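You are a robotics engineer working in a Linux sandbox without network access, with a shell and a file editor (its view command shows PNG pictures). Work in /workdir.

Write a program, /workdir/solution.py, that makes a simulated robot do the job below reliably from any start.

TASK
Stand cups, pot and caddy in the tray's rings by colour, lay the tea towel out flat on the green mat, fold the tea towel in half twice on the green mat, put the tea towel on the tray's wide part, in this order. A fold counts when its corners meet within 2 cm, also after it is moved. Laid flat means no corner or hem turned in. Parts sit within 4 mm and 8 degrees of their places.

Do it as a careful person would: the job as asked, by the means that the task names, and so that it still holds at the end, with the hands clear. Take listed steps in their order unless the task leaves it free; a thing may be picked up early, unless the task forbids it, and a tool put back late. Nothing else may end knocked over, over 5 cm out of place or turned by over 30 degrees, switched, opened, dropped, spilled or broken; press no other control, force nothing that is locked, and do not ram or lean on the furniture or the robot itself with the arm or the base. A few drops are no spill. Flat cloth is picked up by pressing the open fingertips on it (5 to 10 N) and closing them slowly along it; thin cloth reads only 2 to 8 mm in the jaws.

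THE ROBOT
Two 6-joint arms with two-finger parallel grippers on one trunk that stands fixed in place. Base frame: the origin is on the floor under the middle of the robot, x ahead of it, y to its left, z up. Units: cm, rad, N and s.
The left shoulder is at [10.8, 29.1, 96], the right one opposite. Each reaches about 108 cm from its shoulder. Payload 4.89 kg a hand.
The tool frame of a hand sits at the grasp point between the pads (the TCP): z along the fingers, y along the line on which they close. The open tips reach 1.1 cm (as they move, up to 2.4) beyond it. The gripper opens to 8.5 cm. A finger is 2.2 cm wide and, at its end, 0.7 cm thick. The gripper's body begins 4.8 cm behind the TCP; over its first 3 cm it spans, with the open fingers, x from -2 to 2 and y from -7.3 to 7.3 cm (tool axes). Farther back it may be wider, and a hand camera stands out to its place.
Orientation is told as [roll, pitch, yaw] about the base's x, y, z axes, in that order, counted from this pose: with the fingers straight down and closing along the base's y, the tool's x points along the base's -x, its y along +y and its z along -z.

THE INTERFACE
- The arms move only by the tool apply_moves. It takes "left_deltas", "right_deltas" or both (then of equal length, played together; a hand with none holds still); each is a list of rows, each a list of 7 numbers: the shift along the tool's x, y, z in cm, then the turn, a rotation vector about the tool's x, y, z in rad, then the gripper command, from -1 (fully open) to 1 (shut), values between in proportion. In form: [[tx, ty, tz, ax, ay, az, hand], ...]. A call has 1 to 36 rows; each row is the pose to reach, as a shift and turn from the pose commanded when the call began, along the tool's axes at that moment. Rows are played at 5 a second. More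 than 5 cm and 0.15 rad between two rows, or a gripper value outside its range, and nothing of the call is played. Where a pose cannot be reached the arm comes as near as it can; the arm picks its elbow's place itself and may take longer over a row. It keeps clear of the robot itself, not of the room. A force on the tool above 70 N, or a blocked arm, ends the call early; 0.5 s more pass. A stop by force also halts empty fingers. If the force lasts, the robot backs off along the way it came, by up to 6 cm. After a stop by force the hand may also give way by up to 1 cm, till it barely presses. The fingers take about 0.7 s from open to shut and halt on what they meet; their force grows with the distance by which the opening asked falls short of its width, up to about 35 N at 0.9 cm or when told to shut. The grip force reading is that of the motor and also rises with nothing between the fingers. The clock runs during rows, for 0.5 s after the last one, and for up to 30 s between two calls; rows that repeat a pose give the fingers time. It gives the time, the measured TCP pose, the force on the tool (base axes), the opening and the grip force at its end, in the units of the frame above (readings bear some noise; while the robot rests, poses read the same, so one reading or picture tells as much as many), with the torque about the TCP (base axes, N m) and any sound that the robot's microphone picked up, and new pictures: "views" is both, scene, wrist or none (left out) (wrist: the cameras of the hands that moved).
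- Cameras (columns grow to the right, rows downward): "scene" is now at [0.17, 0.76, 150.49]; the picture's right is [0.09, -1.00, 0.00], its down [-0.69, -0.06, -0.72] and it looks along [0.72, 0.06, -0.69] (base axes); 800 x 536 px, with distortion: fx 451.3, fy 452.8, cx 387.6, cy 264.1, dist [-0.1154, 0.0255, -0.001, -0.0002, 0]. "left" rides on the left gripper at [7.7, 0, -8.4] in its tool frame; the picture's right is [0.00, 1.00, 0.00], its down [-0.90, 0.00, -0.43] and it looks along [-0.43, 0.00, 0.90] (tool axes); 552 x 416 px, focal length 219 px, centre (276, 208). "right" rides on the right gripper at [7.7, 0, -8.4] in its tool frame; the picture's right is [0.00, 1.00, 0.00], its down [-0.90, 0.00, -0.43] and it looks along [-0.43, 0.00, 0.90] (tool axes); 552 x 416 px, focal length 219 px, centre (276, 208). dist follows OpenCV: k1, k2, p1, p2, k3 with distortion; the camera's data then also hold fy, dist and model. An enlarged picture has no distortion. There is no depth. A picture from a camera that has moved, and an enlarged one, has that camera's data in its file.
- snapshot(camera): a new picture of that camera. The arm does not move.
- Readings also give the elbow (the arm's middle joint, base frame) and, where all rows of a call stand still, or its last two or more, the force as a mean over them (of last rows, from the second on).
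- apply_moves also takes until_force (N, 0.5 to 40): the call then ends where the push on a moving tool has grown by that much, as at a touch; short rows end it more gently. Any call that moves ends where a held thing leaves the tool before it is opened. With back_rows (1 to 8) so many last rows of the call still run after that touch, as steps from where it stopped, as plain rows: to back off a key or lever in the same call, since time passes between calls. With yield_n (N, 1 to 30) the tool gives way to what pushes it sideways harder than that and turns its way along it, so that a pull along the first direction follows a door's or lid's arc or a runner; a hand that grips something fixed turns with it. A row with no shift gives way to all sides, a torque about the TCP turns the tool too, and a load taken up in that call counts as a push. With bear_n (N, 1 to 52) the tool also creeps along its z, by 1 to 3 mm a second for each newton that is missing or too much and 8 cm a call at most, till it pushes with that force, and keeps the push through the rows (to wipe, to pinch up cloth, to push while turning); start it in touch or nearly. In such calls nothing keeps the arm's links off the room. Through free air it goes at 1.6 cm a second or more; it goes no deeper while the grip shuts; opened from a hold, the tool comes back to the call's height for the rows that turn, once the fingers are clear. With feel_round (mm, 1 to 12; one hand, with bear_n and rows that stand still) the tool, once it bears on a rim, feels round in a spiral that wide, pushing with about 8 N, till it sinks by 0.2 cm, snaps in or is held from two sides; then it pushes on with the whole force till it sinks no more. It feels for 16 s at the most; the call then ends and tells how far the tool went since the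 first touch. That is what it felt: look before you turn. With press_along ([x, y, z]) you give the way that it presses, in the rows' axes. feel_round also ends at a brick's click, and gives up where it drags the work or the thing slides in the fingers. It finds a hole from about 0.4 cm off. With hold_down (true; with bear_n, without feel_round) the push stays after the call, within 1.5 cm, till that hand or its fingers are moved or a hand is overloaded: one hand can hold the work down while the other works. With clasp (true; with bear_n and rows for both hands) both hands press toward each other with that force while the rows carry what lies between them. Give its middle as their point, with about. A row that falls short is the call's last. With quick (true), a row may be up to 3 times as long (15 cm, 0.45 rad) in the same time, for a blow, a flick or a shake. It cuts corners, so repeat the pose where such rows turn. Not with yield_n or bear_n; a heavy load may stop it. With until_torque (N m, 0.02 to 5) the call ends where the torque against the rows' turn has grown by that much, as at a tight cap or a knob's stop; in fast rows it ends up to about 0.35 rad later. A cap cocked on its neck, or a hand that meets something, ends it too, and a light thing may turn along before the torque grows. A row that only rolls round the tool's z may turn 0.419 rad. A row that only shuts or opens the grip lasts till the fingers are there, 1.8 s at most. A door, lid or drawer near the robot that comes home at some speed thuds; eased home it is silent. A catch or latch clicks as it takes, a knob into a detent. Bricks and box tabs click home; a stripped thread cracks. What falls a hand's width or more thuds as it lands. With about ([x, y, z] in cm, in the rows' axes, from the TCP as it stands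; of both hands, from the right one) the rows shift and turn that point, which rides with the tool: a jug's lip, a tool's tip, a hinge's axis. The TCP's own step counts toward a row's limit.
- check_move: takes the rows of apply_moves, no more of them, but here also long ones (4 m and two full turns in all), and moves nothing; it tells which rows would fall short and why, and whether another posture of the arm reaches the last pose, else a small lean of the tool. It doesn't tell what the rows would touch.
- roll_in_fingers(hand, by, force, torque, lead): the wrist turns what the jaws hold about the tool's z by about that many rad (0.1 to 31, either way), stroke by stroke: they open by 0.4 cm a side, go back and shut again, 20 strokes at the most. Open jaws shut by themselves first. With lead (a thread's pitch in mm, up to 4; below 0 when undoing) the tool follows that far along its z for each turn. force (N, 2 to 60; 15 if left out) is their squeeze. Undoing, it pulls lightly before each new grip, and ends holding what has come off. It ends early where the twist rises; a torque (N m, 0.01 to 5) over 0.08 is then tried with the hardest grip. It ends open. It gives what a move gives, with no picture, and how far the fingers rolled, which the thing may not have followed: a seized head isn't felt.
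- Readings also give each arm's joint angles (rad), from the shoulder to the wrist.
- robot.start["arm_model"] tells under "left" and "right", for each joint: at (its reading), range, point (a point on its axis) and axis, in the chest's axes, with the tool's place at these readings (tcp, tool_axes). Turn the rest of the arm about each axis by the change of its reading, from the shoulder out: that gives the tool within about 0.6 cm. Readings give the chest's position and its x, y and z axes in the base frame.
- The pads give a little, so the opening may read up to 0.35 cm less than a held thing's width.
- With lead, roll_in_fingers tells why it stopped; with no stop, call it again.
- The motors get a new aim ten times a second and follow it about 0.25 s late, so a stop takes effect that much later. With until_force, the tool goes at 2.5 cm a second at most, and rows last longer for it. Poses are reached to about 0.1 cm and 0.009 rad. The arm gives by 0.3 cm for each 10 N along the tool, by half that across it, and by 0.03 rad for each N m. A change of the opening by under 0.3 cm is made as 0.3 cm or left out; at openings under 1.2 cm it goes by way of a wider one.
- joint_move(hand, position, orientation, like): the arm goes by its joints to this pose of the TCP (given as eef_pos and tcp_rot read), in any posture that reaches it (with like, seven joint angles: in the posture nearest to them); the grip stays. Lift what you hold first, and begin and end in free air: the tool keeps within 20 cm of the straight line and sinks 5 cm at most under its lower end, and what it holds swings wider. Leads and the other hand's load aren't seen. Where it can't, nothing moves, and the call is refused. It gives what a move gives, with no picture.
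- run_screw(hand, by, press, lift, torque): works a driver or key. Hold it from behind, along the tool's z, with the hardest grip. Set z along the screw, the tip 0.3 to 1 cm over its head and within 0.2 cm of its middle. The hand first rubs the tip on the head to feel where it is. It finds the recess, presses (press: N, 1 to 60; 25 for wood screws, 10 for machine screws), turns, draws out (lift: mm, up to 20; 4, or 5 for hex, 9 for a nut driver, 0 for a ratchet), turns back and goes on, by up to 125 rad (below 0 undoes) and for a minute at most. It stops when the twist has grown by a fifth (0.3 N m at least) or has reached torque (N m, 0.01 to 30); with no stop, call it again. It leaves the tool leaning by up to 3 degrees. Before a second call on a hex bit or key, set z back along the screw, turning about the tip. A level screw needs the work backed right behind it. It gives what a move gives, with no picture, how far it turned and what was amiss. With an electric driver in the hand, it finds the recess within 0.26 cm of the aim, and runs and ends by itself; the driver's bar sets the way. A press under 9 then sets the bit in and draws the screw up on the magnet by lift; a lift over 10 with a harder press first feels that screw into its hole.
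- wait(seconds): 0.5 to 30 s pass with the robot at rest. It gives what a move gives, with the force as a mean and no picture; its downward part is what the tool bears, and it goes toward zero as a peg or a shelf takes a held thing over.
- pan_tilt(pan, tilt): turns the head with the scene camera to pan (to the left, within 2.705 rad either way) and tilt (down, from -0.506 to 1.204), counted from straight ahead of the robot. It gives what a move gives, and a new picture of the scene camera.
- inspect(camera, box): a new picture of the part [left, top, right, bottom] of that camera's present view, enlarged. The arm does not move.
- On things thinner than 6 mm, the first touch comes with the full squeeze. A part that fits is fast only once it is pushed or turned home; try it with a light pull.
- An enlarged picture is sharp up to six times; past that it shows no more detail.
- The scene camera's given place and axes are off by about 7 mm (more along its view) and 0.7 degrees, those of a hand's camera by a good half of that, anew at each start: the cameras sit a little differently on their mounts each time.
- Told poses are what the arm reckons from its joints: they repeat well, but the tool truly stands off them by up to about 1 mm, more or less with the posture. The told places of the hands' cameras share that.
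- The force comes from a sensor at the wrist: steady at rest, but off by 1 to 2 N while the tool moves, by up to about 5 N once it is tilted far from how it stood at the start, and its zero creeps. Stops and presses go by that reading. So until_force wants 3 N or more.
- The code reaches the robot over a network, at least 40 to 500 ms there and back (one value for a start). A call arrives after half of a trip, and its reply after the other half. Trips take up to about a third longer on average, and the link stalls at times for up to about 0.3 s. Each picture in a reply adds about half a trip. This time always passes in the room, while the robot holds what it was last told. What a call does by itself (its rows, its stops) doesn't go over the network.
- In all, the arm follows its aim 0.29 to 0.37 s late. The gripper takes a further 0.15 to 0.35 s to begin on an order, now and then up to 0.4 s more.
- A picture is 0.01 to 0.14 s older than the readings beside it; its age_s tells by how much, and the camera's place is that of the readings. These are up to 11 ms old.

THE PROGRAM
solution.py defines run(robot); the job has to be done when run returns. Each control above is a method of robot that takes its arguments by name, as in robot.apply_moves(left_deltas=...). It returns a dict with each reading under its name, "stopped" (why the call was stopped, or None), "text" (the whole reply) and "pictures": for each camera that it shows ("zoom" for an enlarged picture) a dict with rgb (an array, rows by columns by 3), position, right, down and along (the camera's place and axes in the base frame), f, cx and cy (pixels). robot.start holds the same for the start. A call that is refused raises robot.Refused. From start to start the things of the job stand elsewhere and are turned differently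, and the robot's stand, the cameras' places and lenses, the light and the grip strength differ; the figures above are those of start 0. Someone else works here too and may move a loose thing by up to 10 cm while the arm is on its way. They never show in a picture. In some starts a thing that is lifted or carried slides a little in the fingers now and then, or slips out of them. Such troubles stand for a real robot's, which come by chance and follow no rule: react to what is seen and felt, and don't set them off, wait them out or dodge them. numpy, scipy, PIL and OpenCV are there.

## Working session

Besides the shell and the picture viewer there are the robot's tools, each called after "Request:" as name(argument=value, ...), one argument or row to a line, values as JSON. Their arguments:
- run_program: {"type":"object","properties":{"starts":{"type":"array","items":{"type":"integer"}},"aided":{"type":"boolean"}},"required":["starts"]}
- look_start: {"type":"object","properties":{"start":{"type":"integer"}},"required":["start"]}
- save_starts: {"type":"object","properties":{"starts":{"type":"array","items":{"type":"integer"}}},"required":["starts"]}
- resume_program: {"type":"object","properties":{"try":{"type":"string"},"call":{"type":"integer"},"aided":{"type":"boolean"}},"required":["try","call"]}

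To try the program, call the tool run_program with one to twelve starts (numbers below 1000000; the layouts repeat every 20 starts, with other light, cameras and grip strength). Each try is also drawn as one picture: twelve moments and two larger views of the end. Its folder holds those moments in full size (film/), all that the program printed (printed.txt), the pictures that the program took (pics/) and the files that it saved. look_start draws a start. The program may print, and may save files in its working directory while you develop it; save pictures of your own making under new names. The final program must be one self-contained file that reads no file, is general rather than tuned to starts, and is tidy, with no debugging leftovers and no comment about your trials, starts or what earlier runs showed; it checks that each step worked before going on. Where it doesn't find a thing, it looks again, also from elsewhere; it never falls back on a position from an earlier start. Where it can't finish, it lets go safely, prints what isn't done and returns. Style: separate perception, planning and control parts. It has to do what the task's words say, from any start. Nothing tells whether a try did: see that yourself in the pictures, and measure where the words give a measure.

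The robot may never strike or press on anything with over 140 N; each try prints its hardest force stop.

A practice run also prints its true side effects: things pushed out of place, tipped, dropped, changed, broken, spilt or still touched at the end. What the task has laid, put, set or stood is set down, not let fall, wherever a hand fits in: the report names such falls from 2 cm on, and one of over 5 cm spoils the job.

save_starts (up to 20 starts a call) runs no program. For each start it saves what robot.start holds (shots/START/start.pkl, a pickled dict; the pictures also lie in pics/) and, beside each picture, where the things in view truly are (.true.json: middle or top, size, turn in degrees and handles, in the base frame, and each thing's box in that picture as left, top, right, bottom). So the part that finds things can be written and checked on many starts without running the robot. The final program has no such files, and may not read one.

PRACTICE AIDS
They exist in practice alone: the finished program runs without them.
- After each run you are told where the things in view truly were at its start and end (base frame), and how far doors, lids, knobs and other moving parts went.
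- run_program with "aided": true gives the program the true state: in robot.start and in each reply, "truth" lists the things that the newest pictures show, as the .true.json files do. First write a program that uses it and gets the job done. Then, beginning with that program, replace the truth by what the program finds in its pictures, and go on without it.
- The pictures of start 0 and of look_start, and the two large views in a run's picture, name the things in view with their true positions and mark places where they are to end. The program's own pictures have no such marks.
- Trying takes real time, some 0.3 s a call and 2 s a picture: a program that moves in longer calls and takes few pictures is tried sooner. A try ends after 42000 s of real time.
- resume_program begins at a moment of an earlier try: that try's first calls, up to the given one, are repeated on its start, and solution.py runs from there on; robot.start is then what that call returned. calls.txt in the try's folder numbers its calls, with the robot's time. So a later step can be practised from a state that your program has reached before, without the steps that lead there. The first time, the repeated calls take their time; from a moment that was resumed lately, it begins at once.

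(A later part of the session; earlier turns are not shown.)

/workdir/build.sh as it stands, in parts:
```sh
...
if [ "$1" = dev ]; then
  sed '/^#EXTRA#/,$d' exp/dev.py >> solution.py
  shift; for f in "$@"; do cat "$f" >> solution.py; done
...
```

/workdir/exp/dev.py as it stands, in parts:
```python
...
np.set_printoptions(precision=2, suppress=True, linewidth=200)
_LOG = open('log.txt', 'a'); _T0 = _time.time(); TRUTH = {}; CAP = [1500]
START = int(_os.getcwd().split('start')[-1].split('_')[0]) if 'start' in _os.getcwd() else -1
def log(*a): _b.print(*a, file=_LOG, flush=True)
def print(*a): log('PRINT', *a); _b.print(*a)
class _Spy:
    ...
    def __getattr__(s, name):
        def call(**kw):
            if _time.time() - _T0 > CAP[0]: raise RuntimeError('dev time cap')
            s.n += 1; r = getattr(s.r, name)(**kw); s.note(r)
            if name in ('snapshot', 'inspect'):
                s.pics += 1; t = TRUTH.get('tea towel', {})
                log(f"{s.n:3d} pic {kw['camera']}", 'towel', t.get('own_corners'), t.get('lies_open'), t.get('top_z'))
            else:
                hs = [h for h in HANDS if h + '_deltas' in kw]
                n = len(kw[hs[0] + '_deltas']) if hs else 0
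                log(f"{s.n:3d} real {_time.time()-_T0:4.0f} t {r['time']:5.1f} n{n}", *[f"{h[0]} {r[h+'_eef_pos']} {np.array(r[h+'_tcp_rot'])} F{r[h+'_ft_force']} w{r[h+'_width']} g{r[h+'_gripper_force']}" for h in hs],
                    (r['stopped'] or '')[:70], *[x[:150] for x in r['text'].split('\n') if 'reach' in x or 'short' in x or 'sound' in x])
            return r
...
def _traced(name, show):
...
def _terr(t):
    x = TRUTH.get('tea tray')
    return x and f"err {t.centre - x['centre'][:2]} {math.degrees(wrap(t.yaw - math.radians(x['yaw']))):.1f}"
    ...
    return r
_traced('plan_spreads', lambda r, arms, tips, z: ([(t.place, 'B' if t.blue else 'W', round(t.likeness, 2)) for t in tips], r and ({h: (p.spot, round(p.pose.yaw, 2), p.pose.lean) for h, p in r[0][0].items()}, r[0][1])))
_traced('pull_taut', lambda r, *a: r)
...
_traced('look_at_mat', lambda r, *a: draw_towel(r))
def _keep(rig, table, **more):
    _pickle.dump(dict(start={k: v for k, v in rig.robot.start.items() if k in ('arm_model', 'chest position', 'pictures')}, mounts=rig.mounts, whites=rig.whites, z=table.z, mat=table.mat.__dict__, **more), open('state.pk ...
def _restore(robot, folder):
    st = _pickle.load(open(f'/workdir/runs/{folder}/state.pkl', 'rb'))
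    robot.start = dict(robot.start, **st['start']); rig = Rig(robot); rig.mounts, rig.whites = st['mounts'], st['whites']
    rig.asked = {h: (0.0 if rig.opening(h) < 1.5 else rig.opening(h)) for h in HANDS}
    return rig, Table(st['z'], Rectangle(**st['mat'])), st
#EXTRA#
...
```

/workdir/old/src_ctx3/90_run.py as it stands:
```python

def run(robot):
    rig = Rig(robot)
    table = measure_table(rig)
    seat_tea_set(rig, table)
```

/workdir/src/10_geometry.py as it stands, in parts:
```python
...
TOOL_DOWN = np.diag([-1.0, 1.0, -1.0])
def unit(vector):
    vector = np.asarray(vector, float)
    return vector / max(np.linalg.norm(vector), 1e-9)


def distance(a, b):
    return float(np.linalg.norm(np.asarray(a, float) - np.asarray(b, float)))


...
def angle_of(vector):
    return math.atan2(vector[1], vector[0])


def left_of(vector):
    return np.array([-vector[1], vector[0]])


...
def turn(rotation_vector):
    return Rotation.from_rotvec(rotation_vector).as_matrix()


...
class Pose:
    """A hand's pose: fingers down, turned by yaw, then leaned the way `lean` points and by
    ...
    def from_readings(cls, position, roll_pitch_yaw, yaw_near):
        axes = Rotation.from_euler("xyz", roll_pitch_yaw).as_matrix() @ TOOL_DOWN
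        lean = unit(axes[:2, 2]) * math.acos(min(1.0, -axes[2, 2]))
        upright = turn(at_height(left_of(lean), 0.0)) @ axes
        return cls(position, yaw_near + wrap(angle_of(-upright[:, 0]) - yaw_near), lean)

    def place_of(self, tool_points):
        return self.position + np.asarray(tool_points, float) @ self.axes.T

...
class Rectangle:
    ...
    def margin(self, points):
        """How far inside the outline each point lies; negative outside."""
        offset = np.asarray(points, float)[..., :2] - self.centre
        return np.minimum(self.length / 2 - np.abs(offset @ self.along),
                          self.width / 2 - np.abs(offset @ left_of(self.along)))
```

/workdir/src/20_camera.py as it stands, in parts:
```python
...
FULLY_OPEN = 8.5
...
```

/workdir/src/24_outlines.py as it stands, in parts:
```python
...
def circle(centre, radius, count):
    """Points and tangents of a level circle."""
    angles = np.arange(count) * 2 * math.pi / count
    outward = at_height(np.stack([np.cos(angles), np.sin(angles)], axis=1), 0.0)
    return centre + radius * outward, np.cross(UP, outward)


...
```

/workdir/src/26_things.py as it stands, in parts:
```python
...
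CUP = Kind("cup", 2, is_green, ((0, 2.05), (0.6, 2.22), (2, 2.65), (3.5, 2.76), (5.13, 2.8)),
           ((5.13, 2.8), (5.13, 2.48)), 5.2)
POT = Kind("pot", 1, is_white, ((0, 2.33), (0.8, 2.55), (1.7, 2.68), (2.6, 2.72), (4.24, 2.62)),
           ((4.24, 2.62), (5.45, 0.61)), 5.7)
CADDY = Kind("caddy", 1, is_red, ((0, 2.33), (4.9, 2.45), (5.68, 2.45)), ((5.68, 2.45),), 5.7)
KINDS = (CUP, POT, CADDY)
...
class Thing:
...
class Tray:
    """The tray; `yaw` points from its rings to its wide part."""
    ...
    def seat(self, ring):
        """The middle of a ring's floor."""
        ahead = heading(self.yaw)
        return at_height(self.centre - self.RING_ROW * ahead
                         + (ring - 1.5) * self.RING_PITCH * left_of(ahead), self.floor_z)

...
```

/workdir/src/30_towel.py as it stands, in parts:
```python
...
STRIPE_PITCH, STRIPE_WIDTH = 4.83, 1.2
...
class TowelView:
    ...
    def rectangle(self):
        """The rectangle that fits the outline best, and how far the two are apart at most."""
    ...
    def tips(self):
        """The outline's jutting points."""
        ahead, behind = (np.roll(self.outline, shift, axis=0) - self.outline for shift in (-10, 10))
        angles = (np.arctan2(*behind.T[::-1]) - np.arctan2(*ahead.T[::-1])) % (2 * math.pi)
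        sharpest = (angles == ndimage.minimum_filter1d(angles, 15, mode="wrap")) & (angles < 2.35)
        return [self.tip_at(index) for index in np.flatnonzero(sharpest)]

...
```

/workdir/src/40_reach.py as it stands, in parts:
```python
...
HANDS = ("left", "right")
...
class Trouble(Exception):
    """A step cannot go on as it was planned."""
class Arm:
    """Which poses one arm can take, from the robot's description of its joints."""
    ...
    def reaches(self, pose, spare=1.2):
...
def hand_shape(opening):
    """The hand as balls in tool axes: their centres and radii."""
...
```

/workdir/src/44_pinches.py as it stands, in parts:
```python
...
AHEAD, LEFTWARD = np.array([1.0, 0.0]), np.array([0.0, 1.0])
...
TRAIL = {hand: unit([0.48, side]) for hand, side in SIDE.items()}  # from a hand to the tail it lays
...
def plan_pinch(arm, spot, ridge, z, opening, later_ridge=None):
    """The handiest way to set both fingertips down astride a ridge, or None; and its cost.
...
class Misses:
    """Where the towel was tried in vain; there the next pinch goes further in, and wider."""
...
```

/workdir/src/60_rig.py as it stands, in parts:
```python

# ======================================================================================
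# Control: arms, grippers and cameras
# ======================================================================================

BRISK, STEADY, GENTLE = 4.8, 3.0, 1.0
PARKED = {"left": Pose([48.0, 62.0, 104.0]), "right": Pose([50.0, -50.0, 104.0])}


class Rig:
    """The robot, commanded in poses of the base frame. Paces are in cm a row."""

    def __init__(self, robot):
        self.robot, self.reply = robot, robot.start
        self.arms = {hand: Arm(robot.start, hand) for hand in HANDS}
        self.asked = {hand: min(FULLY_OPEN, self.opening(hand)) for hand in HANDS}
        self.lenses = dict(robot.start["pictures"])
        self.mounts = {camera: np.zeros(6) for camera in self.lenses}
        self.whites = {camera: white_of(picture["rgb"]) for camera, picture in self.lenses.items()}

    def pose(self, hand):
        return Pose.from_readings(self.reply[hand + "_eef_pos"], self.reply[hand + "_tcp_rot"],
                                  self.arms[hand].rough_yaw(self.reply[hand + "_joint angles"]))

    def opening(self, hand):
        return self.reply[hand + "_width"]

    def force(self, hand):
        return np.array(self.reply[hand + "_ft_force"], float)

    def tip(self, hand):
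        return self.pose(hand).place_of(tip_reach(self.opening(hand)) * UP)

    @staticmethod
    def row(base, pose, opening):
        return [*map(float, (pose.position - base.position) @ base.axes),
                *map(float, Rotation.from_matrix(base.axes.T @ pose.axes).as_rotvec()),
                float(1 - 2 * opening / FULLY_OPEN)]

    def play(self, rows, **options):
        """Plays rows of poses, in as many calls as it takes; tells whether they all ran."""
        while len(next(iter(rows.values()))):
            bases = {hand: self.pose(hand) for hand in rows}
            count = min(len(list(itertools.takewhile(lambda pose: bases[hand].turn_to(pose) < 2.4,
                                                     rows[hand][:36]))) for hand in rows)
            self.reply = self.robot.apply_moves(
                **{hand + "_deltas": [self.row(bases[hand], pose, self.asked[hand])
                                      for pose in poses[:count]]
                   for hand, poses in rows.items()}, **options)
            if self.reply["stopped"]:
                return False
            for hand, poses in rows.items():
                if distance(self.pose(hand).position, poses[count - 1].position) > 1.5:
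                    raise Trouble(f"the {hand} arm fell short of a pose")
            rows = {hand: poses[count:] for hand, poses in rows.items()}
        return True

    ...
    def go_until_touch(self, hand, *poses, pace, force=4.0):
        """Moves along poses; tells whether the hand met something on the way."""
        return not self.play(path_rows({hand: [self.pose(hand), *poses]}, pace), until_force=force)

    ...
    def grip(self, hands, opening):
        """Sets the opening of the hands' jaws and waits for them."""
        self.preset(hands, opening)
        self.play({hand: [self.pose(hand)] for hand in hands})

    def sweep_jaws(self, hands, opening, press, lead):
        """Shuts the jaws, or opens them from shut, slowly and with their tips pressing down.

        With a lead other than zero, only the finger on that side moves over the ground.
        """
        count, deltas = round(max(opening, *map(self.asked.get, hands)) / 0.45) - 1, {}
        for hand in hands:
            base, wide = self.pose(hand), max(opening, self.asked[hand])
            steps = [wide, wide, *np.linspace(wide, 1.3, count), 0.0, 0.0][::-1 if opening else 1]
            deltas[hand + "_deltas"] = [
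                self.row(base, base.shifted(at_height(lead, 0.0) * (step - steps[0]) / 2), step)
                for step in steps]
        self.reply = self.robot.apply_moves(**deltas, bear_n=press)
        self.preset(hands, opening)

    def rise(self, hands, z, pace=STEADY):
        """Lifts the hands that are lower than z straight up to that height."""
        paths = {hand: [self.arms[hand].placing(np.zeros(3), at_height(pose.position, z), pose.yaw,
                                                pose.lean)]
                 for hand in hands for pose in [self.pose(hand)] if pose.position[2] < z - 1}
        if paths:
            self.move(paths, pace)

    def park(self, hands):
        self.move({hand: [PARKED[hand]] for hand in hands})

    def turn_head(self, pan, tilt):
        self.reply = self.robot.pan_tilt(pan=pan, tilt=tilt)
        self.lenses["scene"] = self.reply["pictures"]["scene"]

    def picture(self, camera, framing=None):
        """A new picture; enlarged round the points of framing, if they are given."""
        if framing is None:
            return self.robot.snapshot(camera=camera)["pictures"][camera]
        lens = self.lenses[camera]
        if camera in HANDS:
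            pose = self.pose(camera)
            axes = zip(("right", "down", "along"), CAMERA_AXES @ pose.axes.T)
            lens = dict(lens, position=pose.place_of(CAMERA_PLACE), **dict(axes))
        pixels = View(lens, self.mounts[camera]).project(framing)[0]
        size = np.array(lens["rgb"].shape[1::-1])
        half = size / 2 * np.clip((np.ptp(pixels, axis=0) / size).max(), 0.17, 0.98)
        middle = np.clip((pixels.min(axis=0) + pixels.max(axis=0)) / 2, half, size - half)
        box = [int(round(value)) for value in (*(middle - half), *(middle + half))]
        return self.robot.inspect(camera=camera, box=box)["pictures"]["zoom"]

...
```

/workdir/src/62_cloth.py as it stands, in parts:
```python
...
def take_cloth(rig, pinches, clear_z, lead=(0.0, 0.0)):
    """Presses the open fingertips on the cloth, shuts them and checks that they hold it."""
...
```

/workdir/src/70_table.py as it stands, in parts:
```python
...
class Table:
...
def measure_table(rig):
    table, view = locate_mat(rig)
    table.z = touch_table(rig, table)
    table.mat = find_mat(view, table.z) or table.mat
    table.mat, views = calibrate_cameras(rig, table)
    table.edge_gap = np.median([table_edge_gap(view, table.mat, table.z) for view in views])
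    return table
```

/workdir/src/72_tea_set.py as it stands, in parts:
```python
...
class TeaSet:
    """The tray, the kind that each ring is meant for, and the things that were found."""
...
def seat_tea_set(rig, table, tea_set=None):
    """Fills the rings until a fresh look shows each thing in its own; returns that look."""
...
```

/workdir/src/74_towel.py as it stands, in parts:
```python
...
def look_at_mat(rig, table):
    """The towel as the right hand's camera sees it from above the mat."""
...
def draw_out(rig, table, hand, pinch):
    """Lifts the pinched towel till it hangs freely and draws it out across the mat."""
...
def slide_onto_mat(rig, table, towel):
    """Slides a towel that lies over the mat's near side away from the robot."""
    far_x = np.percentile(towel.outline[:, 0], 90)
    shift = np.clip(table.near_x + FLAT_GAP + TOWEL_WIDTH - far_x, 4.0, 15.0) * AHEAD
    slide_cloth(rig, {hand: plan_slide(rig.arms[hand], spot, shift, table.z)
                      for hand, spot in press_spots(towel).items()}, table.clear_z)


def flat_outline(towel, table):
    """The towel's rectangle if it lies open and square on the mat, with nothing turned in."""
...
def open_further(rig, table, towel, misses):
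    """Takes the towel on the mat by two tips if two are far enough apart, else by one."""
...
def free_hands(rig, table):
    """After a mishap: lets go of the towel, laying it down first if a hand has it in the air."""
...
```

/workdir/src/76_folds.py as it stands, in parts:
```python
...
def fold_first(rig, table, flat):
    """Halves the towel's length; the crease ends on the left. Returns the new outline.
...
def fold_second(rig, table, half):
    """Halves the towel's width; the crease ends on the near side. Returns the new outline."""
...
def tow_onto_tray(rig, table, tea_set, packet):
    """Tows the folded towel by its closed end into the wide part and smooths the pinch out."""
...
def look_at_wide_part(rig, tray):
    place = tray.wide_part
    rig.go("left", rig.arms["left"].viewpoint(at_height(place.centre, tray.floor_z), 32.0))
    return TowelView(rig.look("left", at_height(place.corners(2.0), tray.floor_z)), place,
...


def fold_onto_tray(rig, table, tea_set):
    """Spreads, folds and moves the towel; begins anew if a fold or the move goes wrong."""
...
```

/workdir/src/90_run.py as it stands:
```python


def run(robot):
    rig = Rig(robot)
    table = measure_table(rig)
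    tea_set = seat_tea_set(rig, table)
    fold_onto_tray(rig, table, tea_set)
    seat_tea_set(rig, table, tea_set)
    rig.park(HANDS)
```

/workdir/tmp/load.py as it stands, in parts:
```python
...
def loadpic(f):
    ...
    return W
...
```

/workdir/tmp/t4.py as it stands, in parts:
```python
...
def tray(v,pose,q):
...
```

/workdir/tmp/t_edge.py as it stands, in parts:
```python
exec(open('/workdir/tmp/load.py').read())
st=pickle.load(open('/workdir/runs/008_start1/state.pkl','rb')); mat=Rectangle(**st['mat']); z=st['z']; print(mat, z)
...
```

```bash
cd /workdir; python3 - <<'EOF'
import re
p='src/60_rig.py'; s=open(p).read()
s=s.replace('''    def pose(self, hand):
        return Pose.from_readings''','''    def call(self, control, **arguments):
        try:
            return getattr(self.robot, control)(**arguments)
        except self.robot.Refused as refusal:
            raise Trouble(f"{control} was refused ({refusal})") from None

    def pose(self, hand):
        return Pose.from_readings''')
s=s.replace('''            self.reply = self.robot.apply_moves(
                **{hand + "_deltas": [self.row(bases[hand], pose, self.asked[hand])
                                      for pose in poses[:count]]
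                   for hand, poses in rows.items()}, **options)''','''            deltas = {hand + "_deltas": [self.row(bases[hand], pose, self.asked[hand])
                                         for pose in poses[:count]] for hand, poses in rows.items()}
            self.reply = self.call("apply_moves", **deltas, **options)''')
s=s.replace('self.reply = self.robot.apply_moves(**deltas, bear_n=press)','self.reply = self.call("apply_moves", **deltas, bear_n=press)')
s=s.replace('self.robot.pan_tilt(pan=pan, tilt=tilt)','self.call("pan_tilt", pan=pan, tilt=tilt)')
s=s.replace('self.robot.snapshot(camera=camera)','self.call("snapshot", camera=camera)')
s=s.replace('self.robot.inspect(camera=camera, box=box)','self.call("inspect", camera=camera, box=box)')
s=s.replace('''        while len(next(iter(rows.values()))):''','''        while any(rows.values()):''')
open(p,'w').write(s)

open('src/90_run.py','w').write('''

# ======================================================================================
# The job as a whole
# ======================================================================================

def withdraw(rig):
    """Opens the jaws where they are and takes the hands up and away."""
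    for hand in HANDS:
        try:
            if rig.asked[hand] < rig.opening(hand) - 0.07:
                rig.grip([hand], min(rig.opening(hand) + 2.0, FULLY_OPEN))
            rig.rise([hand], PARKED[hand].position[2] - 10.0)
            rig.park([hand])
        except Trouble as trouble:
            print(f"The {hand} hand could not be taken away: {trouble}.")


def run(robot):
    rig = Rig(robot)
    to_do = ["stand cups, pot and caddy in their rings",
             "spread the towel, fold it twice and put it on the tray",
             "make sure that cups, pot and caddy still stand in their rings"]
    try:
        table = measure_table(rig)
        tea_set = seat_tea_set(rig, table)
        del to_do[0]
        fold_onto_tray(rig, table, tea_set)
        del to_do[0]
        seat_tea_set(rig, table, tea_set)
        print("Done.")
    except Trouble as trouble:
        print(f"Stopped: {trouble}. Not done: {'; '.join(to_do)}.")
    withdraw(rig)
''')

p='exp/dev.py'; s=open(p).read()
s=s.replace("CAP = [1500]","CAP = [6500]")
i=s.index("_traced('plan_spreads'"); j=s.index("def _keep")
s=s[:i]+'''_P = lambda ps: ps and {h: p and (p.spot, 'yaw', round(p.pose.yaw, 2), 'lean', p.pose.lean, 'op', p.opening) for h, p in ps.items()}
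_traced('plan_spread', lambda r, *a: _P(r))
_traced('plan_lift', lambda r, *a: r and _P({r[0]: r[1]}))
_traced('plan_fetch', lambda r, *a: _P({'left': r}))
_traced('plan_crease', lambda r, *a: _P(r))
_traced('press_spots', lambda r, *a: r)
_traced('pull_taut', lambda r, *a: r)
_traced('flat_outline', lambda r, *a: r)
_N = [0]
def tc(): return np.array(TRUTH['tea towel']['own_corners'])[:, :2]
def _spread():
    if 'tea towel' not in TRUTH: return ''
    c = tc()
    return f"SPREAD {np.round([distance(c[i], c[j]) for i, j in ((0, 1), (2, 3), (0, 3), (1, 2), (0, 2), (1, 3))], 1)}"
def draw_towel(tw, k=1):
    im = np.clip(tw.top.rgb * tw.top.seen[..., None], 0, 255).astype(np.uint8).copy(); tips = tw.tips() if len(tw.outline) else []
    P = lambda p: tuple(int(round(v)) for v in ((p - tw.top.low) / tw.CELL)[::-1])
    for t in tips:
        c = (255, 0, 0) if t.likeness > .6 else (255, 160, 0)
        cv2.line(im, P(t.place), P(t.place + 3 * t.along), c, 1)
    if 'tea towel' in TRUTH:
        for c in tc(): cv2.circle(im, P(c), 2, (255, 0, 255), 1)
    im = np.ascontiguousarray(im[::-1, ::-1]); H, W = im.shape[:2]
    for t in tips:
        x, y = P(t.place - 2 * unit(t.along + t.across)); cv2.putText(im, f"{t.likeness:.2f}".replace('0.', '.'), (W - x - 14, H - y + 4), 0, 0.4, (255, 255, 255))
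    _N[0] += 1; cv2.putText(im, f"{START}/{_N[0]}", (4, 14), 0, 0.5, (255, 255, 0)); cv2.imwrite(f'top{_N[0]:02d}.png', im[:, :, ::-1])
    r, mf = tw.rectangle() if len(tw.outline) else (None, 0)
    return f"top{_N[0]} area {tw.area:.0f} " + (f"{r.centre} {r.length:.1f} x {r.width:.1f} dir {math.degrees(angle_of(r.along)):.0f} misfit {mf:.1f} " if r else '') + _spread()
_traced('look_at_mat', lambda r, *a: draw_towel(r))
_traced('look_at_wide_part', lambda r, *a: draw_towel(r))
def _staged(name):
    f = globals().get(name)
    if f is None: return
    def g(*a, **k):
        log('STAGE', name, 'after call', a[0].robot.n)
        if name == 'fold_onto_tray': _keep(a[0], a[1], tea_set=_pack(a[2]))
        return f(*a, **k)
    globals()[name] = g
for _n in 'fold_onto_tray fetch_towel spread_out slide_onto_mat open_further fold_first fold_second tow_onto_tray free_hands seat_tea_set withdraw'.split(): _staged(_n)
def _pack(ts): return dict(tray=ts.tray.__dict__, kinds=[k.name for k in ts.kinds], things=[(t.kind.name, t.foot) for t in ts.things], spots=ts.towel_spots)
def _unpack(d):
    K = {k.name: k for k in KINDS}
    return TeaSet(Tray(**d['tray']), [K[n] for n in d['kinds']], [Thing(K[n], f) for n, f in d['things']], d['spots'])
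'''+s[j:]
s=s.replace("z=table.z, mat=table.mat.__dict__, **more)","z=table.z, mat=table.mat.__dict__, gap=table.edge_gap, **more)")
s=s.replace("return rig, Table(st['z'], Rectangle(**st['mat'])), st","return rig, Table(st['z'], Rectangle(**st['mat']), st.get('gap', 2.9)), st")
open(p,'w').write(s)
EOF
cat > tmp/dry.py <<'EOF'
exec(open('/workdir/tmp/load.py').read())
class Ref(Exception): pass
class Fake:
    Refused=Ref
    def __init__(s,start):
        s.start=start; s.r=dict(start); s.t=0; s.n=0; s.arms={h:Arm(start,h) for h in HANDS}
        s.p={h:Pose.from_readings(start[h+'_eef_pos'],start[h+'_tcp_rot'],0) for h in HANDS}; s.maxlean=0; s.gap=99; s.unreach=0; s.low=99
    def apply_moves(s,**kw):
        s.n+=1; tr={}
        for h in HANDS:
            rows=kw.get(h+'_deltas')
            if rows is None: continue
            assert 1<=len(rows)<=36, len(rows)
            b=s.p[h]; last=b; tr[h]=[]
            if kw.get('until_force')==3.0: rows=rows[:max(1,len(rows)//3)]
            for r in rows:
                pos=b.position+b.axes@r[:3]; ax=b.axes@turn(r[3:6]); assert -1<=r[6]<=1
                assert distance(pos,last.position)<5.0, ('step',distance(pos,last.position))
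                assert Rotation.from_matrix(last.axes.T@ax).magnitude()<0.15, 'turn'
                last=Pose.from_readings(pos,Rotation.from_matrix(ax@TOOL_DOWN).as_euler('xyz'),last.yaw); tr[h].append(last)
                s.maxlean=max(s.maxlean,np.linalg.norm(last.lean)); s.unreach+=not s.arms[h].reaches(last,0.5)
                c,rad=hand_shape((1-r[6])/2*8.5); s.low=min(s.low,(last.place_of(c)[:,2]-rad).min()-72)
            s.p[h]=last; n=len(rows)
            s.r[h+'_eef_pos']=list(last.position); s.r[h+'_tcp_rot']=list(Rotation.from_matrix(last.axes@TOOL_DOWN).as_euler('xyz'))
            s.r[h+'_width']=max(0.25,(1-rows[-1][6])/2*8.5); s.r[h+'_joint angles']=[0]*6+[last.yaw/s.arms[h].turns_yaw[6]]
        c,rad=hand_shape(3.0)
        for i in range(n):
            a,b=[(tr[h][i] if h in tr else s.p[h]).place_of(c) for h in HANDS]
            s.gap=min(s.gap,(np.linalg.norm(a[:,None]-b,axis=2)-rad[:,None]-rad).min())
        s.t+=n*0.2+0.8; s.r['stopped']=None; return dict(s.r)
    def report(s,tag):
        o=f"{tag}: t{s.t:.0f} lean{s.maxlean:.2f} gap{s.gap:.0f} low{s.low:.1f}"+(f" UNREACH{s.unreach}" if s.unreach else ''); s.t=0;s.maxlean=0;s.gap=99;s.unreach=0;s.low=99; return o
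class FV:
    rgb=None
    def __init__(s,rect,ground=(60,130,70)): s.rect=rect; s.g=np.float32(ground)
    def sample(s,im,pts):
        m=s.rect.margin(pts); v=((pts[...,:2]-s.rect.centre)@left_of(s.rect.along)+s.rect.width/2)%STRIPE_PITCH<STRIPE_WIDTH
        c=np.where(v[...,None],np.float32([50,80,170]),np.float32([220,220,220])); a=np.clip(m/0.2+.5,0,1)[...,None]
        return np.float32(a*c+(1-a)*s.g), np.ones(m.shape,bool)
NOW=[None]
_lam=look_at_mat
Rig.look=lambda self,cam,fr=None: FV(NOW[0])
sight_tray=lambda *a: None
import traceback
for L in (map(int,sys.argv[1:]) if len(sys.argv)>1 else range(20)):
    st=pickle.load(open(f'/workdir/shots/{L}/start.pkl','rb')); T={t['name']:t for f in glob.glob(f'/workdir/shots/{L}/pics/*scene*.true.json') for t in json.load(open(f))['things']}
    mat=[t for n,t in T.items() if 'mat' in n][0]; tr=T['tea tray']
    table=Table(72.0,Rectangle(np.array(mat['centre'][:2]),LEFTWARD,54,52),2.9); tray=Tray(np.array(tr['centre'][:2]),math.radians(tr['yaw']),72.0)
    ts=TeaSet(tray,[CUP,CUP,POT,CADDY],[],np.zeros((0,2))); ts.things=[Thing(k,tray.seat(i)) for i,k in enumerate(ts.kinds)]
    f=Fake(st); rig=Rig(f); out=[]
    try:
        rig.park(HANDS); f.report('')
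        tw=T['tea towel']; spot=np.array(tw['own_corners'])[:,:2]; spot=spot[np.argmax(spot[:,1])]
        p,_=plan_pinch(rig.arms['left'],spot,-LEFTWARD,72,3.5,TRAIL['left']); take_cloth(rig,{'left':p},table.clear_z); draw_out(rig,table,'left',p); out.append(f.report('fetch'))
        NOW[0]=Rectangle(np.array([table.near_x+15,table.mat.centre[1]]),unit([.48,1]),46,12)
        open_further(rig,table,look_at_mat(rig,table),Misses()); out.append(f.report('spread'))
        NOW[0]=Rectangle(np.array([table.near_x+8,table.mat.centre[1]]),LEFTWARD,43.5,29)
        slide_onto_mat(rig,table,look_at_mat(rig,table)); out.append(f.report('slide'))
        NOW[0]=Rectangle(np.array([table.near_x+17,table.mat.centre[1]]),LEFTWARD,43.5,29)
        flat=flat_outline(look_at_mat(rig,table),table); f.report('')
        NOW[0]=Rectangle(np.array([table.near_x+17,table.mat.centre[1]+2]),AHEAD,29,21.75)
        half=fold_first(rig,table,flat); out.append(f.report('f1'))
        NOW[0]=Rectangle(np.array([table.near_x+12,table.mat.centre[1]+2]),LEFTWARD,21.75,14.5)
        pk=fold_second(rig,table,half); out.append(f.report('f2'))
        tow_onto_tray(rig,table,ts,pk); out.append(f.report('tow'))
        look_at_wide_part(rig,tray); free_hands(rig,table); withdraw(rig); out.append(f.report('end'))
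    except Exception as e:
        out.append(traceback.format_exc()[-500:])
    print(L,table.mat.centre,*out,sep=' | ')
EOF
python3 -c "
import json,glob
for f in glob.glob('/workdir/shots/0/pics/*scene*.true.json'):
    for t in json.load(open(f))['things']: print({k:v for k,v in t.items() if k not in ('box',)})
" | cut -c1-420; python3 tmp/dry.py 0 1
```

```text
{'name': 'tea tray', 'centre': [95.0, 37.6, 73.0], 'size': [28.4, 28.4, 2.0], 'yaw': -90.0, 'tilt': 0, 'foot_top_z': [72.0, 74.0]}
{'name': 'small tea cup', 'centre': [75.8, 15.7, 74.6], 'size': [5.6, 5.5, 5.2], 'yaw': 102.0, 'tilt': 0, 'foot_top_z': [72.0, 77.2]}
{'name': 'small tea cup', 'centre': [94.4, 15.8, 74.6], 'size': [5.6, 5.5, 5.2], 'yaw': -115.0, 'tilt': 0, 'foot_top_z': [72.0, 77.2]}
{'name': 'sugar pot', 'centre': [66.0, 18.6, 74.8], 'size': [5.4, 5.4, 5.7], 'yaw': -113.0, 'tilt': 0, 'foot_top_z': [72.0, 77.7]}
{'name': 'tea caddy', 'centre': [85.2, 15.7, 74.8], 'size': [5.0, 5.0, 5.7], 'yaw': 167.0, 'tilt': 0, 'foot_top_z': [72.0, 77.7]}
{'name': 'tea towel', 'centre': [72.8, 36.7, 73.8], 'corners': [[78.2, 22.4, 72.1], [71.5, 49.4, 72.2], [66.4, 48.2, 72.4], [69.4, 26.0, 72.1]], 'top_z': 78.1, 'own_corners': [[71.5, 49.4, 72.2], [67.0, 41.7, 72.1], [78.2, 22.4, 72.1], [68.9, 30.4, 74.0]], 'lies_open': 0.19}
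{'name': 'green mat', 'top': [89.0, -15.2, 72.0], 'size': [54.0, 52.0], 'yaw': -90.0}
{'name': "tray's wide part", 'top': [95.0, 33.8, 72.6], 'size': [19.4, 27.0], 'yaw': -90.0}Traceback (most recent call last):
  File "/workdir/tmp/dry.py", line 48, in <module>
    table=Table(72.0,Rectangle(np.array(mat['centre'][:2]),LEFTWARD,54,52),2.9); tray=Tray(np.array(tr['centre'][:2]),math.radians(tr['yaw']),72.0)
                                        ~~~^^^^^^^^^^
KeyError: 'centre'
```

```bash
cd /workdir; sed -i "s/np.array(mat\['centre'\]\[:2\])/np.array(mat['top'][:2])/" tmp/dry.py; time python3 tmp/dry.py 2>&1 | cut -c1-700
```

```text
0 | [ 89.  -15.2] | fetch: t25 lean0.48 gap13 low0.3 | ut(rig, table, pinches)
    ~~~~~~~~~~^^^^^^^^^^^^^^^^^^^^^
  File "/workdir/src/74_towel.py", line 65, in spread_out
    hold.span = pull_taut(rig) - 0.5
                ~~~~~~~~~^^^^^
  File "/workdir/src/62_cloth.py", line 46, in pull_taut
    rig.play(path_rows(paths, 0.3), until_force=3.0)
    ~~~~~~~~^^^^^^^^^^^^^^^^^^^^^^^^^^^^^^^^^^^^^^^^
  File "/workdir/src/60_rig.py", line 60, in play
    raise Trouble(f"the {hand} arm fell short of a pose")
Trouble: the left arm fell short of a pose

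1 | [ 79.  -15.2] | fetch: t24 lean0.24 gap7 low0.3 | ut(rig, table, pinches)
    ~~~~~~~~~~^^^^^^^^^^^^^^^^^^^^^
  File "/workdir/src/74_towel.py", line 65, in spread_out
    hold.span = pull_taut(rig) - 0.5
                ~~~~~~~~~^^^^^
  File "/workdir/src/62_cloth.py", line 46, in pull_taut
    rig.play(path_rows(paths, 0.3), until_force=3.0)
    ~~~~~~~~^^^^^^^^^^^^^^^^^^^^^^^^^^^^^^^^^^^^^^^^
  File "/workdir/src/60_rig.py", line 60, in play
    raise Trouble(f"the {hand} arm fell short of a pose")
Trouble: the left arm fell short of a pose

2 | [ 84.  -15.2] | fetch: t25 lean0.36 gap10 low0.3 | ut(rig, table, pinches)
    ~~~~~~~~~~^^^^^^^^^^^^^^^^^^^^^
  File "/workdir/src/74_towel.py", line 65, in spread_out
    hold.span = pull_taut(rig) - 0.5
                ~~~~~~~~~^^^^^
  File "/workdir/src/62_cloth.py", line 46, in pull_taut
    rig.play(path_rows(paths, 0.3), until_force=3.0)
    ~~~~~~~~^^^^^^^^^^^^^^^^^^^^^^^^^^^^^^^^^^^^^^^^
  File "/workdir/src/60_rig.py", line 60, in play
    raise Trouble(f"the {hand} arm fell short of a pose")
Trouble: the left arm fell short of a pose

3 | [ 79.  -15.2] | fetch: t24 lean0.24 gap7 low0.3 | ut(rig, table, pinches)
    ~~~~~~~~~~^^^^^^^^^^^^^^^^^^^^^
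  File "/workdir/src/74_towel.py", line 65, in spread_out
    hold.span = pull_taut(rig) - 0.5
                ~~~~~~~~~^^^^^
  File "/workdir/src/62_cloth.py", line 46, in pull_taut
    rig.play(path_rows(paths, 0.3), until_force=3.0)
    ~~~~~~~~^^^^^^^^^^^^^^^^^^^^^^^^^^^^^^^^^^^^^^^^
  File "/workdir/src/60_rig.py", line 60, in play
    raise Trouble(f"the {hand} arm fell short of a pose")
Trouble: the left arm fell short of a pose

4 | [ 89.  -15.2] | fetch: t25 lean0.52 gap13 low0.3 | ut(rig, table, pinches)
    ~~~~~~~~~~^^^^^^^^^^^^^^^^^^^^^
  File "/workdir/src/74_towel.py", line 65, in spread_out
    hold.span = pull_taut(rig) - 0.5
                ~~~~~~~~~^^^^^
  File "/workdir/src/62_cloth.py", line 46, in pull_taut
    rig.play(path_rows(paths, 0.3), until_force=3.0)
    ~~~~~~~~^^^^^^^^^^^^^^^^^^^^^^^^^^^^^^^^^^^^^^^^
  File "/workdir/src/60_rig.py", line 60, in play
    raise Trouble(f"the {hand} arm fell short of a pose")
Trouble: the left arm fell short of a pose

5 | [ 84.  -20.2] | fetch: t25 lean0.44 gap7 low0.3 | ut(rig, table, pinches)
    ~~~~~~~~~~^^^^^^^^^^^^^^^^^^^^^
  File "/workdir/src/74_towel.py", line 65, in spread_out
    hold.span = pull_taut(rig) - 0.5
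                ~~~~~~~~~^^^^^
  File "/workdir/src/62_cloth.py", line 46, in pull_taut
    rig.play(path_rows(paths, 0.3), until_force=3.0)
    ~~~~~~~~^^^^^^^^^^^^^^^^^^^^^^^^^^^^^^^^^^^^^^^^
  File "/workdir/src/60_rig.py", line 60, in play
    raise Trouble(f"the {hand} arm fell short of a pose")
Trouble: the left arm fell short of a pose

6 | [ 84.  -20.2] | fetch: t25 lean0.44 gap7 low0.3 | ut(rig, table, pinches)
    ~~~~~~~~~~^^^^^^^^^^^^^^^^^^^^^
  File "/workdir/src/74_towel.py", line 65, in spread_out
    hold.span = pull_taut(rig) - 0.5
                ~~~~~~~~~^^^^^
  File "/workdir/src/62_cloth.py", line 46, in pull_taut
    rig.play(path_rows(paths, 0.3), until_force=3.0)
    ~~~~~~~~^^^^^^^^^^^^^^^^^^^^^^^^^^^^^^^^^^^^^^^^
  File "/workdir/src/60_rig.py", line 60, in play
    raise Trouble(f"the {hand} arm fell short of a pose")
Trouble: the left arm fell short of a pose

7 | [ 84.  -20.2] | fetch: t25 lean0.44 gap7 low0.3 | ut(rig, table, pinches)
    ~~~~~~~~~~^^^^^^^^^^^^^^^^^^^^^
  File "/workdir/src/74_towel.py", line 65, in spread_out
    hold.span = pull_taut(rig) - 0.5
                ~~~~~~~~~^^^^^
  File "/workdir/src/62_cloth.py", line 46, in pull_taut
    rig.play(path_rows(paths, 0.3), until_force=3.0)
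    ~~~~~~~~^^^^^^^^^^^^^^^^^^^^^^^^^^^^^^^^^^^^^^^^
  File "/workdir/src/60_rig.py", line 60, in play
    raise Trouble(f"the {hand} arm fell short of a pose")
Trouble: the left arm fell short of a pose

8 | [ 84.  -15.2] | fetch: t25 lean0.36 gap10 low0.3 | ut(rig, table, pinches)
    ~~~~~~~~~~^^^^^^^^^^^^^^^^^^^^^
  File "/workdir/src/74_towel.py", line 65, in spread_out
    hold.span = pull_taut(rig) - 0.5
                ~~~~~~~~~^^^^^
  File "/workdir/src/62_cloth.py", line 46, in pull_taut
    rig.play(path_rows(paths, 0.3), until_force=3.0)
    ~~~~~~~~^^^^^^^^^^^^^^^^^^^^^^^^^^^^^^^^^^^^^^^^
  File "/workdir/src/60_rig.py", line 60, in play
    raise Trouble(f"the {hand} arm fell short of a pose")
Trouble: the left arm fell short of a pose

9 | [ 84.  -10.2] | fetch: t24 lean0.32 gap13 low0.3 | ut(rig, table, pinches)
    ~~~~~~~~~~^^^^^^^^^^^^^^^^^^^^^
  File "/workdir/src/74_towel.py", line 65, in spread_out
    hold.span = pull_taut(rig) - 0.5
                ~~~~~~~~~^^^^^
  File "/workdir/src/62_cloth.py", line 46, in pull_taut
    rig.play(path_rows(paths, 0.3), until_force=3.0)
    ~~~~~~~~^^^^^^^^^^^^^^^^^^^^^^^^^^^^^^^^^^^^^^^^
  File "/workdir/src/60_rig.py", line 60, in play
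    raise Trouble(f"the {hand} arm fell short of a pose")
Trouble: the left arm fell short of a pose

10 | [ 84.  -10.2] | fetch: t24 lean0.32 gap13 low0.3 | ut(rig, table, pinches)
    ~~~~~~~~~~^^^^^^^^^^^^^^^^^^^^^
  File "/workdir/src/74_towel.py", line 65, in spread_out
    hold.span = pull_taut(rig) - 0.5
                ~~~~~~~~~^^^^^
  File "/workdir/src/62_cloth.py", line 46, in pull_taut
    rig.play(path_rows(paths, 0.3), until_force=3.0)
    ~~~~~~~~^^^^^^^^^^^^^^^^^^^^^^^^^^^^^^^^^^^^^^^^
  File "/workdir/src/60_rig.py", line 60, in play
    raise Trouble(f"the {hand} arm fell short of a pose")
Trouble: the left arm fell short of a pose

11 | [ 79.  -15.2] | fetch: t24 lean0.24 gap7 low0.3 | ut(rig, table, pinches)
    ~~~~~~~~~~^^^^^^^^^^^^^^^^^^^^^
  File "/workdir/src/74_towel.py", line 65, in spread_out
    hold.span = pull_taut(rig) - 0.5
                ~~~~~~~~~^^^^^
  File "/workdir/src/62_cloth.py", line 46, in pull_taut
    rig.play(path_rows(paths, 0.3), until_force=3.0)
    ~~~~~~~~^^^^^^^^^^^^^^^^^^^^^^^^^^^^^^^^^^^^^^^^
  File "/workdir/src/60_rig.py", line 60, in play
    raise Trouble(f"the {hand} arm fell short of a pose")
Trouble: the left arm fell short of a pose

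12 | [ 84.  -15.2] | fetch: t25 lean0.36 gap10 low0.3 | ut(rig, table, pinches)
    ~~~~~~~~~~^^^^^^^^^^^^^^^^^^^^^
  File "/workdir/src/74_towel.py", line 65, in spread_out
    hold.span = pull_taut(rig) - 0.5
                ~~~~~~~~~^^^^^
  File "/workdir/src/62_cloth.py", line 46, in pull_taut
    rig.play(path_rows(paths, 0.3), until_force=3.0)
    ~~~~~~~~^^^^^^^^^^^^^^^^^^^^^^^^^^^^^^^^^^^^^^^^
  File "/workdir/src/60_rig.py", line 60, in play
    raise Trouble(f"the {hand} arm fell short of a pose")
Trouble: the left arm fell short of a pose

13 | [ 84.  -15.2] | fetch: t25 lean0.36 gap10 low0.3 | ut(rig, table, pinches)
    ~~~~~~~~~~^^^^^^^^^^^^^^^^^^^^^
  File "/workdir/src/74_towel.py", line 65, in spread_out
    hold.span = pull_taut(rig) - 0.5
                ~~~~~~~~~^^^^^
  File "/workdir/src/62_cloth.py", line 46, in pull_taut
    rig.play(path_rows(paths, 0.3), until_force=3.0)
    ~~~~~~~~^^^^^^^^^^^^^^^^^^^^^^^^^^^^^^^^^^^^^^^^
  File "/workdir/src/60_rig.py", line 60, in play
    raise Trouble(f"the {hand} arm fell short of a pose")
Trouble: the left arm fell short of a pose

14 | [ 84.  -20.2] | fetch: t25 lean0.44 gap7 low0.3 | ut(rig, table, pinches)
    ~~~~~~~~~~^^^^^^^^^^^^^^^^^^^^^
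  File "/workdir/src/74_towel.py", line 65, in spread_out
    hold.span = pull_taut(rig) - 0.5
                ~~~~~~~~~^^^^^
  File "/workdir/src/62_cloth.py", line 46, in pull_taut
    rig.play(path_rows(paths, 0.3), until_force=3.0)
    ~~~~~~~~^^^^^^^^^^^^^^^^^^^^^^^^^^^^^^^^^^^^^^^^
  File "/workdir/src/60_rig.py", line 60, in play
    raise Trouble(f"the {hand} arm fell short of a pose")
Trouble: the left arm fell short of a pose

15 | [ 84.  -25.2] | fetch: t25 lean0.56 gap5 low0.3 | ut(rig, table, pinches)
    ~~~~~~~~~~^^^^^^^^^^^^^^^^^^^^^
  File "/workdir/src/74_towel.py", line 65, in spread_out
    hold.span = pull_taut(rig) - 0.5
                ~~~~~~~~~^^^^^
  File "/workdir/src/62_cloth.py", line 46, in pull_taut
    rig.play(path_rows(paths, 0.3), until_force=3.0)
    ~~~~~~~~^^^^^^^^^^^^^^^^^^^^^^^^^^^^^^^^^^^^^^^^
  File "/workdir/src/60_rig.py", line 60, in play
    raise Trouble(f"the {hand} arm fell short of a pose")
Trouble: the left arm fell short of a pose

16 | [ 79.  -15.2] | fetch: t24 lean0.24 gap7 low0.3 | ut(rig, table, pinches)
    ~~~~~~~~~~^^^^^^^^^^^^^^^^^^^^^
  File "/workdir/src/74_towel.py", line 65, in spread_out
    hold.span = pull_taut(rig) - 0.5
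                ~~~~~~~~~^^^^^
  File "/workdir/src/62_cloth.py", line 46, in pull_taut
    rig.play(path_rows(paths, 0.3), until_force=3.0)
    ~~~~~~~~^^^^^^^^^^^^^^^^^^^^^^^^^^^^^^^^^^^^^^^^
  File "/workdir/src/60_rig.py", line 60, in play
    raise Trouble(f"the {hand} arm fell short of a pose")
Trouble: the left arm fell short of a pose

17 | [ 84.  -25.2] | fetch: t25 lean0.56 gap5 low0.3 | ut(rig, table, pinches)
    ~~~~~~~~~~^^^^^^^^^^^^^^^^^^^^^
  File "/workdir/src/74_towel.py", line 65, in spread_out
    hold.span = pull_taut(rig) - 0.5
                ~~~~~~~~~^^^^^
  File "/workdir/src/62_cloth.py", line 46, in pull_taut
    rig.play(path_rows(paths, 0.3), until_force=3.0)
    ~~~~~~~~^^^^^^^^^^^^^^^^^^^^^^^^^^^^^^^^^^^^^^^^
  File "/workdir/src/60_rig.py", line 60, in play
    raise Trouble(f"the {hand} arm fell short of a pose")
Trouble: the left arm fell short of a pose

18 | [ 84.  -20.2] | fetch: t25 lean0.44 gap7 low0.3 | ut(rig, table, pinches)
    ~~~~~~~~~~^^^^^^^^^^^^^^^^^^^^^
  File "/workdir/src/74_towel.py", line 65, in spread_out
    hold.span = pull_taut(rig) - 0.5
                ~~~~~~~~~^^^^^
  File "/workdir/src/62_cloth.py", line 46, in pull_taut
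    rig.play(path_rows(paths, 0.3), until_force=3.0)
    ~~~~~~~~^^^^^^^^^^^^^^^^^^^^^^^^^^^^^^^^^^^^^^^^
  File "/workdir/src/60_rig.py", line 60, in play
    raise Trouble(f"the {hand} arm fell short of a pose")
Trouble: the left arm fell short of a pose

19 | [ 79.  -15.2] | fetch: t24 lean0.24 gap7 low0.3 | ut(rig, table, pinches)
    ~~~~~~~~~~^^^^^^^^^^^^^^^^^^^^^
  File "/workdir/src/74_towel.py", line 65, in spread_out
    hold.span = pull_taut(rig) - 0.5
                ~~~~~~~~~^^^^^
  File "/workdir/src/62_cloth.py", line 46, in pull_taut
    rig.play(path_rows(paths, 0.3), until_force=3.0)
    ~~~~~~~~^^^^^^^^^^^^^^^^^^^^^^^^^^^^^^^^^^^^^^^^
  File "/workdir/src/60_rig.py", line 60, in play
    raise Trouble(f"the {hand} arm fell short of a pose")
Trouble: the left arm fell short of a pose

real	0m9.634s
user	0m9.425s
sys	0m0.344s
```

```bash
cd /workdir; sed -i "s/s.r\['stopped'\]=None; return/s.r['stopped']='force' if kw.get('until_force')==3.0 else None; return/; s/out.append(traceback.format_exc()\[-500:\])/out.append(repr(e)+' '+' '.join(f.name for f in traceback.extract_tb(e.__traceback__)))/" tmp/dry.py; time python3 tmp/dry.py 2>&1 | sed 's/ low0.[0-9]//g' | cut -c1-300
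```

```text
0 | [ 89.  -15.2] | fetch: t25 lean0.48 gap13 | spread: t27 lean0.32 gap13 | slide: t15 lean0.15 gap26 | f1: t23 lean0.28 gap8 | f2: t25 lean0.60 gap6 low-0.2 | tow: t30 lean0.16 gap35 low-0.5 UNREACH14 | end: t12 lean0.16 gap83 low11.4
1 | [ 79.  -15.2] | fetch: t24 lean0.24 gap7 | spread: t27 lean0.08 gap8 | slide: t15 lean0.00 gap26 | f1: t23 lean0.04 gap9 | f2: t25 lean0.60 gap6 low-0.2 | tow: t29 lean0.00 gap30 low-0.5 | end: t10 lean0.00 gap84 low13.2
2 | [ 84.  -15.2] | fetch: t25 lean0.36 gap10 | spread: t27 lean0.16 gap10 | slide: t15 lean0.00 gap26 | f1: t23 lean0.16 gap9 | f2: t25 lean0.60 gap6 low-0.2 | tow: t29 lean0.16 gap33 low-0.5 | end: t10 lean0.12 gap85 low13.1
3 | [ 79.  -15.2] | fetch: t24 lean0.24 gap7 | spread: t27 lean0.08 gap8 | slide: t15 lean0.00 gap26 | f1: t23 lean0.04 gap9 | f2: t25 lean0.60 gap6 low-0.2 | tow: t31 lean0.00 gap30 low-0.5 | end: t11 lean0.00 gap88 low12.2
4 | [ 89.  -15.2] | fetch: t25 lean0.52 gap13 | spread: t27 lean0.32 gap13 | slide: t15 lean0.15 gap26 | f1: t23 lean0.28 gap8 | f2: t25 lean0.60 gap6 low-0.2 | tow: t30 lean0.20 gap35 low-0.5 UNREACH17 | end: t11 lean0.20 gap88 low11.2
5 | [ 84.  -20.2] | fetch: t25 lean0.44 gap7 | spread: t27 lean0.31 gap7 | slide: t15 lean0.05 gap26 | f1: t23 lean0.28 gap9 | f2: t25 lean0.60 gap6 low-0.2 | tow: t29 lean0.24 gap28 low-0.5 | end: t10 lean0.08 gap81 low13.1
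6 | [ 84.  -20.2] | fetch: t25 lean0.44 gap7 | spread: t27 lean0.31 gap7 | slide: t15 lean0.05 gap26 | f1: t23 lean0.28 gap9 | f2: t25 lean0.60 gap6 low-0.2 | tow: t29 lean0.16 gap28 low-0.5 | end: t10 lean0.08 gap80 low13.1
7 | [ 84.  -20.2] | fetch: t25 lean0.44 gap7 | spread: t27 lean0.31 gap7 | slide: t15 lean0.05 gap26 | f1: t23 lean0.28 gap9 | f2: t25 lean0.60 gap6 low-0.2 | tow: t29 lean0.28 gap28 low-0.5 | end: t10 lean0.12 gap81 low13.0
8 | [ 84.  -15.2] | fetch: t25 lean0.36 gap10 | spread: t27 lean0.16 gap10 | slide: t15 lean0.00 gap26 | f1: t23 lean0.16 gap9 | f2: t25 lean0.60 gap6 low-0.2 | tow: t29 lean0.16 gap33 low-0.5 | end: t10 lean0.12 gap85 low13.0
9 | [ 84.  -10.2] | fetch: t24 lean0.32 gap13 | spread: t27 lean0.12 gap13 | slide: t15 lean0.00 gap26 | f1: t23 lean0.12 gap8 | f2: t25 lean0.60 gap6 low-0.2 | tow: t29 lean0.12 gap37 low-0.5 | end: t10 lean0.08 gap90 low13.1 UNREACH1
10 | [ 84.  -10.2] | fetch: t24 lean0.32 gap13 | spread: t27 lean0.12 gap13 | slide: t15 lean0.00 gap26 | f1: t23 lean0.12 gap8 | f2: t25 lean0.60 gap6 low-0.2 | tow: t29 lean0.00 gap37 low-0.5 | end: t10 lean0.04 gap89 low13.2
11 | [ 79.  -15.2] | fetch: t24 lean0.24 gap7 | spread: t27 lean0.08 gap8 | slide: t15 lean0.00 gap26 | f1: t23 lean0.04 gap9 | f2: t25 lean0.60 gap6 low-0.2 | tow: t29 lean0.12 gap30 low-0.5 | end: t10 lean0.04 gap86 low13.2 UNREACH2
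12 | [ 84.  -15.2] | fetch: t25 lean0.36 gap10 | spread: t27 lean0.16 gap10 | slide: t15 lean0.00 gap26 | f1: t23 lean0.16 gap9 | f2: t25 lean0.60 gap6 low-0.2 | tow: t28 lean0.00 gap33 low-0.5 | end: t10 lean0.00 gap81 low13.2
13 | [ 84.  -15.2] | fetch: t25 lean0.36 gap10 | spread: t27 lean0.16 gap10 | slide: t15 lean0.00 gap26 | f1: t23 lean0.16 gap9 | f2: t25 lean0.60 gap6 low-0.2 | tow: t28 lean0.04 gap33 low-0.5 | end: t10 lean0.08 gap83 low13.1
14 | [ 84.  -20.2] | fetch: t25 lean0.44 gap7 | spread: t27 lean0.31 gap7 | slide: t15 lean0.05 gap26 | f1: t23 lean0.28 gap9 | f2: t25 lean0.60 gap6 low-0.2 | tow: t29 lean0.16 gap28 low-0.5 | end: t10 lean0.04 gap82 low13.2
15 | [ 84.  -25.2] | fetch: t25 lean0.56 gap5 | spread: t27 lean0.55 gap6 | slide: t15 lean0.19 gap26 | f1: t23 lean0.44 gap9 | f2: t25 lean0.60 gap6 low-0.2 | tow: t29 lean0.24 gap25 low-0.5 | end: t10 lean0.08 gap76 low13.1
16 | [ 79.  -15.2] | fetch: t24 lean0.24 gap7 | spread: t27 lean0.08 gap8 | slide: t15 lean0.00 gap26 | f1: t23 lean0.04 gap9 | f2: t25 lean0.60 gap6 low-0.2 | tow: t31 lean0.08 gap30 low-0.5 | end: t12 lean0.08 gap88 low11.8
17 | [ 84.  -25.2] | fetch: t25 lean0.56 gap5 | spread: t27 lean0.55 gap6 | slide: t15 lean0.19 gap26 | f1: t23 lean0.44 gap9 | f2: t25 lean0.60 gap6 low-0.2 | tow: t30 lean0.28 gap25 low-0.5 UNREACH17 | end: t12 lean0.28 gap71 low10.8
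18 | [ 84.  -20.2] | fetch: t25 lean0.44 gap7 | spread: t27 lean0.31 gap7 | slide: t15 lean0.05 gap26 | f1: t23 lean0.28 gap9 | f2: t25 lean0.60 gap6 low-0.2 | tow: t29 lean0.28 gap28 low-0.5 | end: t10 lean0.12 gap80 low13.0
19 | [ 79.  -15.2] | fetch: t24 lean0.24 gap7 | spread: t27 lean0.08 gap8 | slide: t15 lean0.00 gap26 | f1: t23 lean0.04 gap9 | f2: t25 lean0.60 gap6 low-0.2 | tow: t29 lean0.00 gap30 low-0.5 | end: t10 lean0.00 gap84 low13.2
real	0m23.983s
user	0m23.390s
sys	0m0.817s
```

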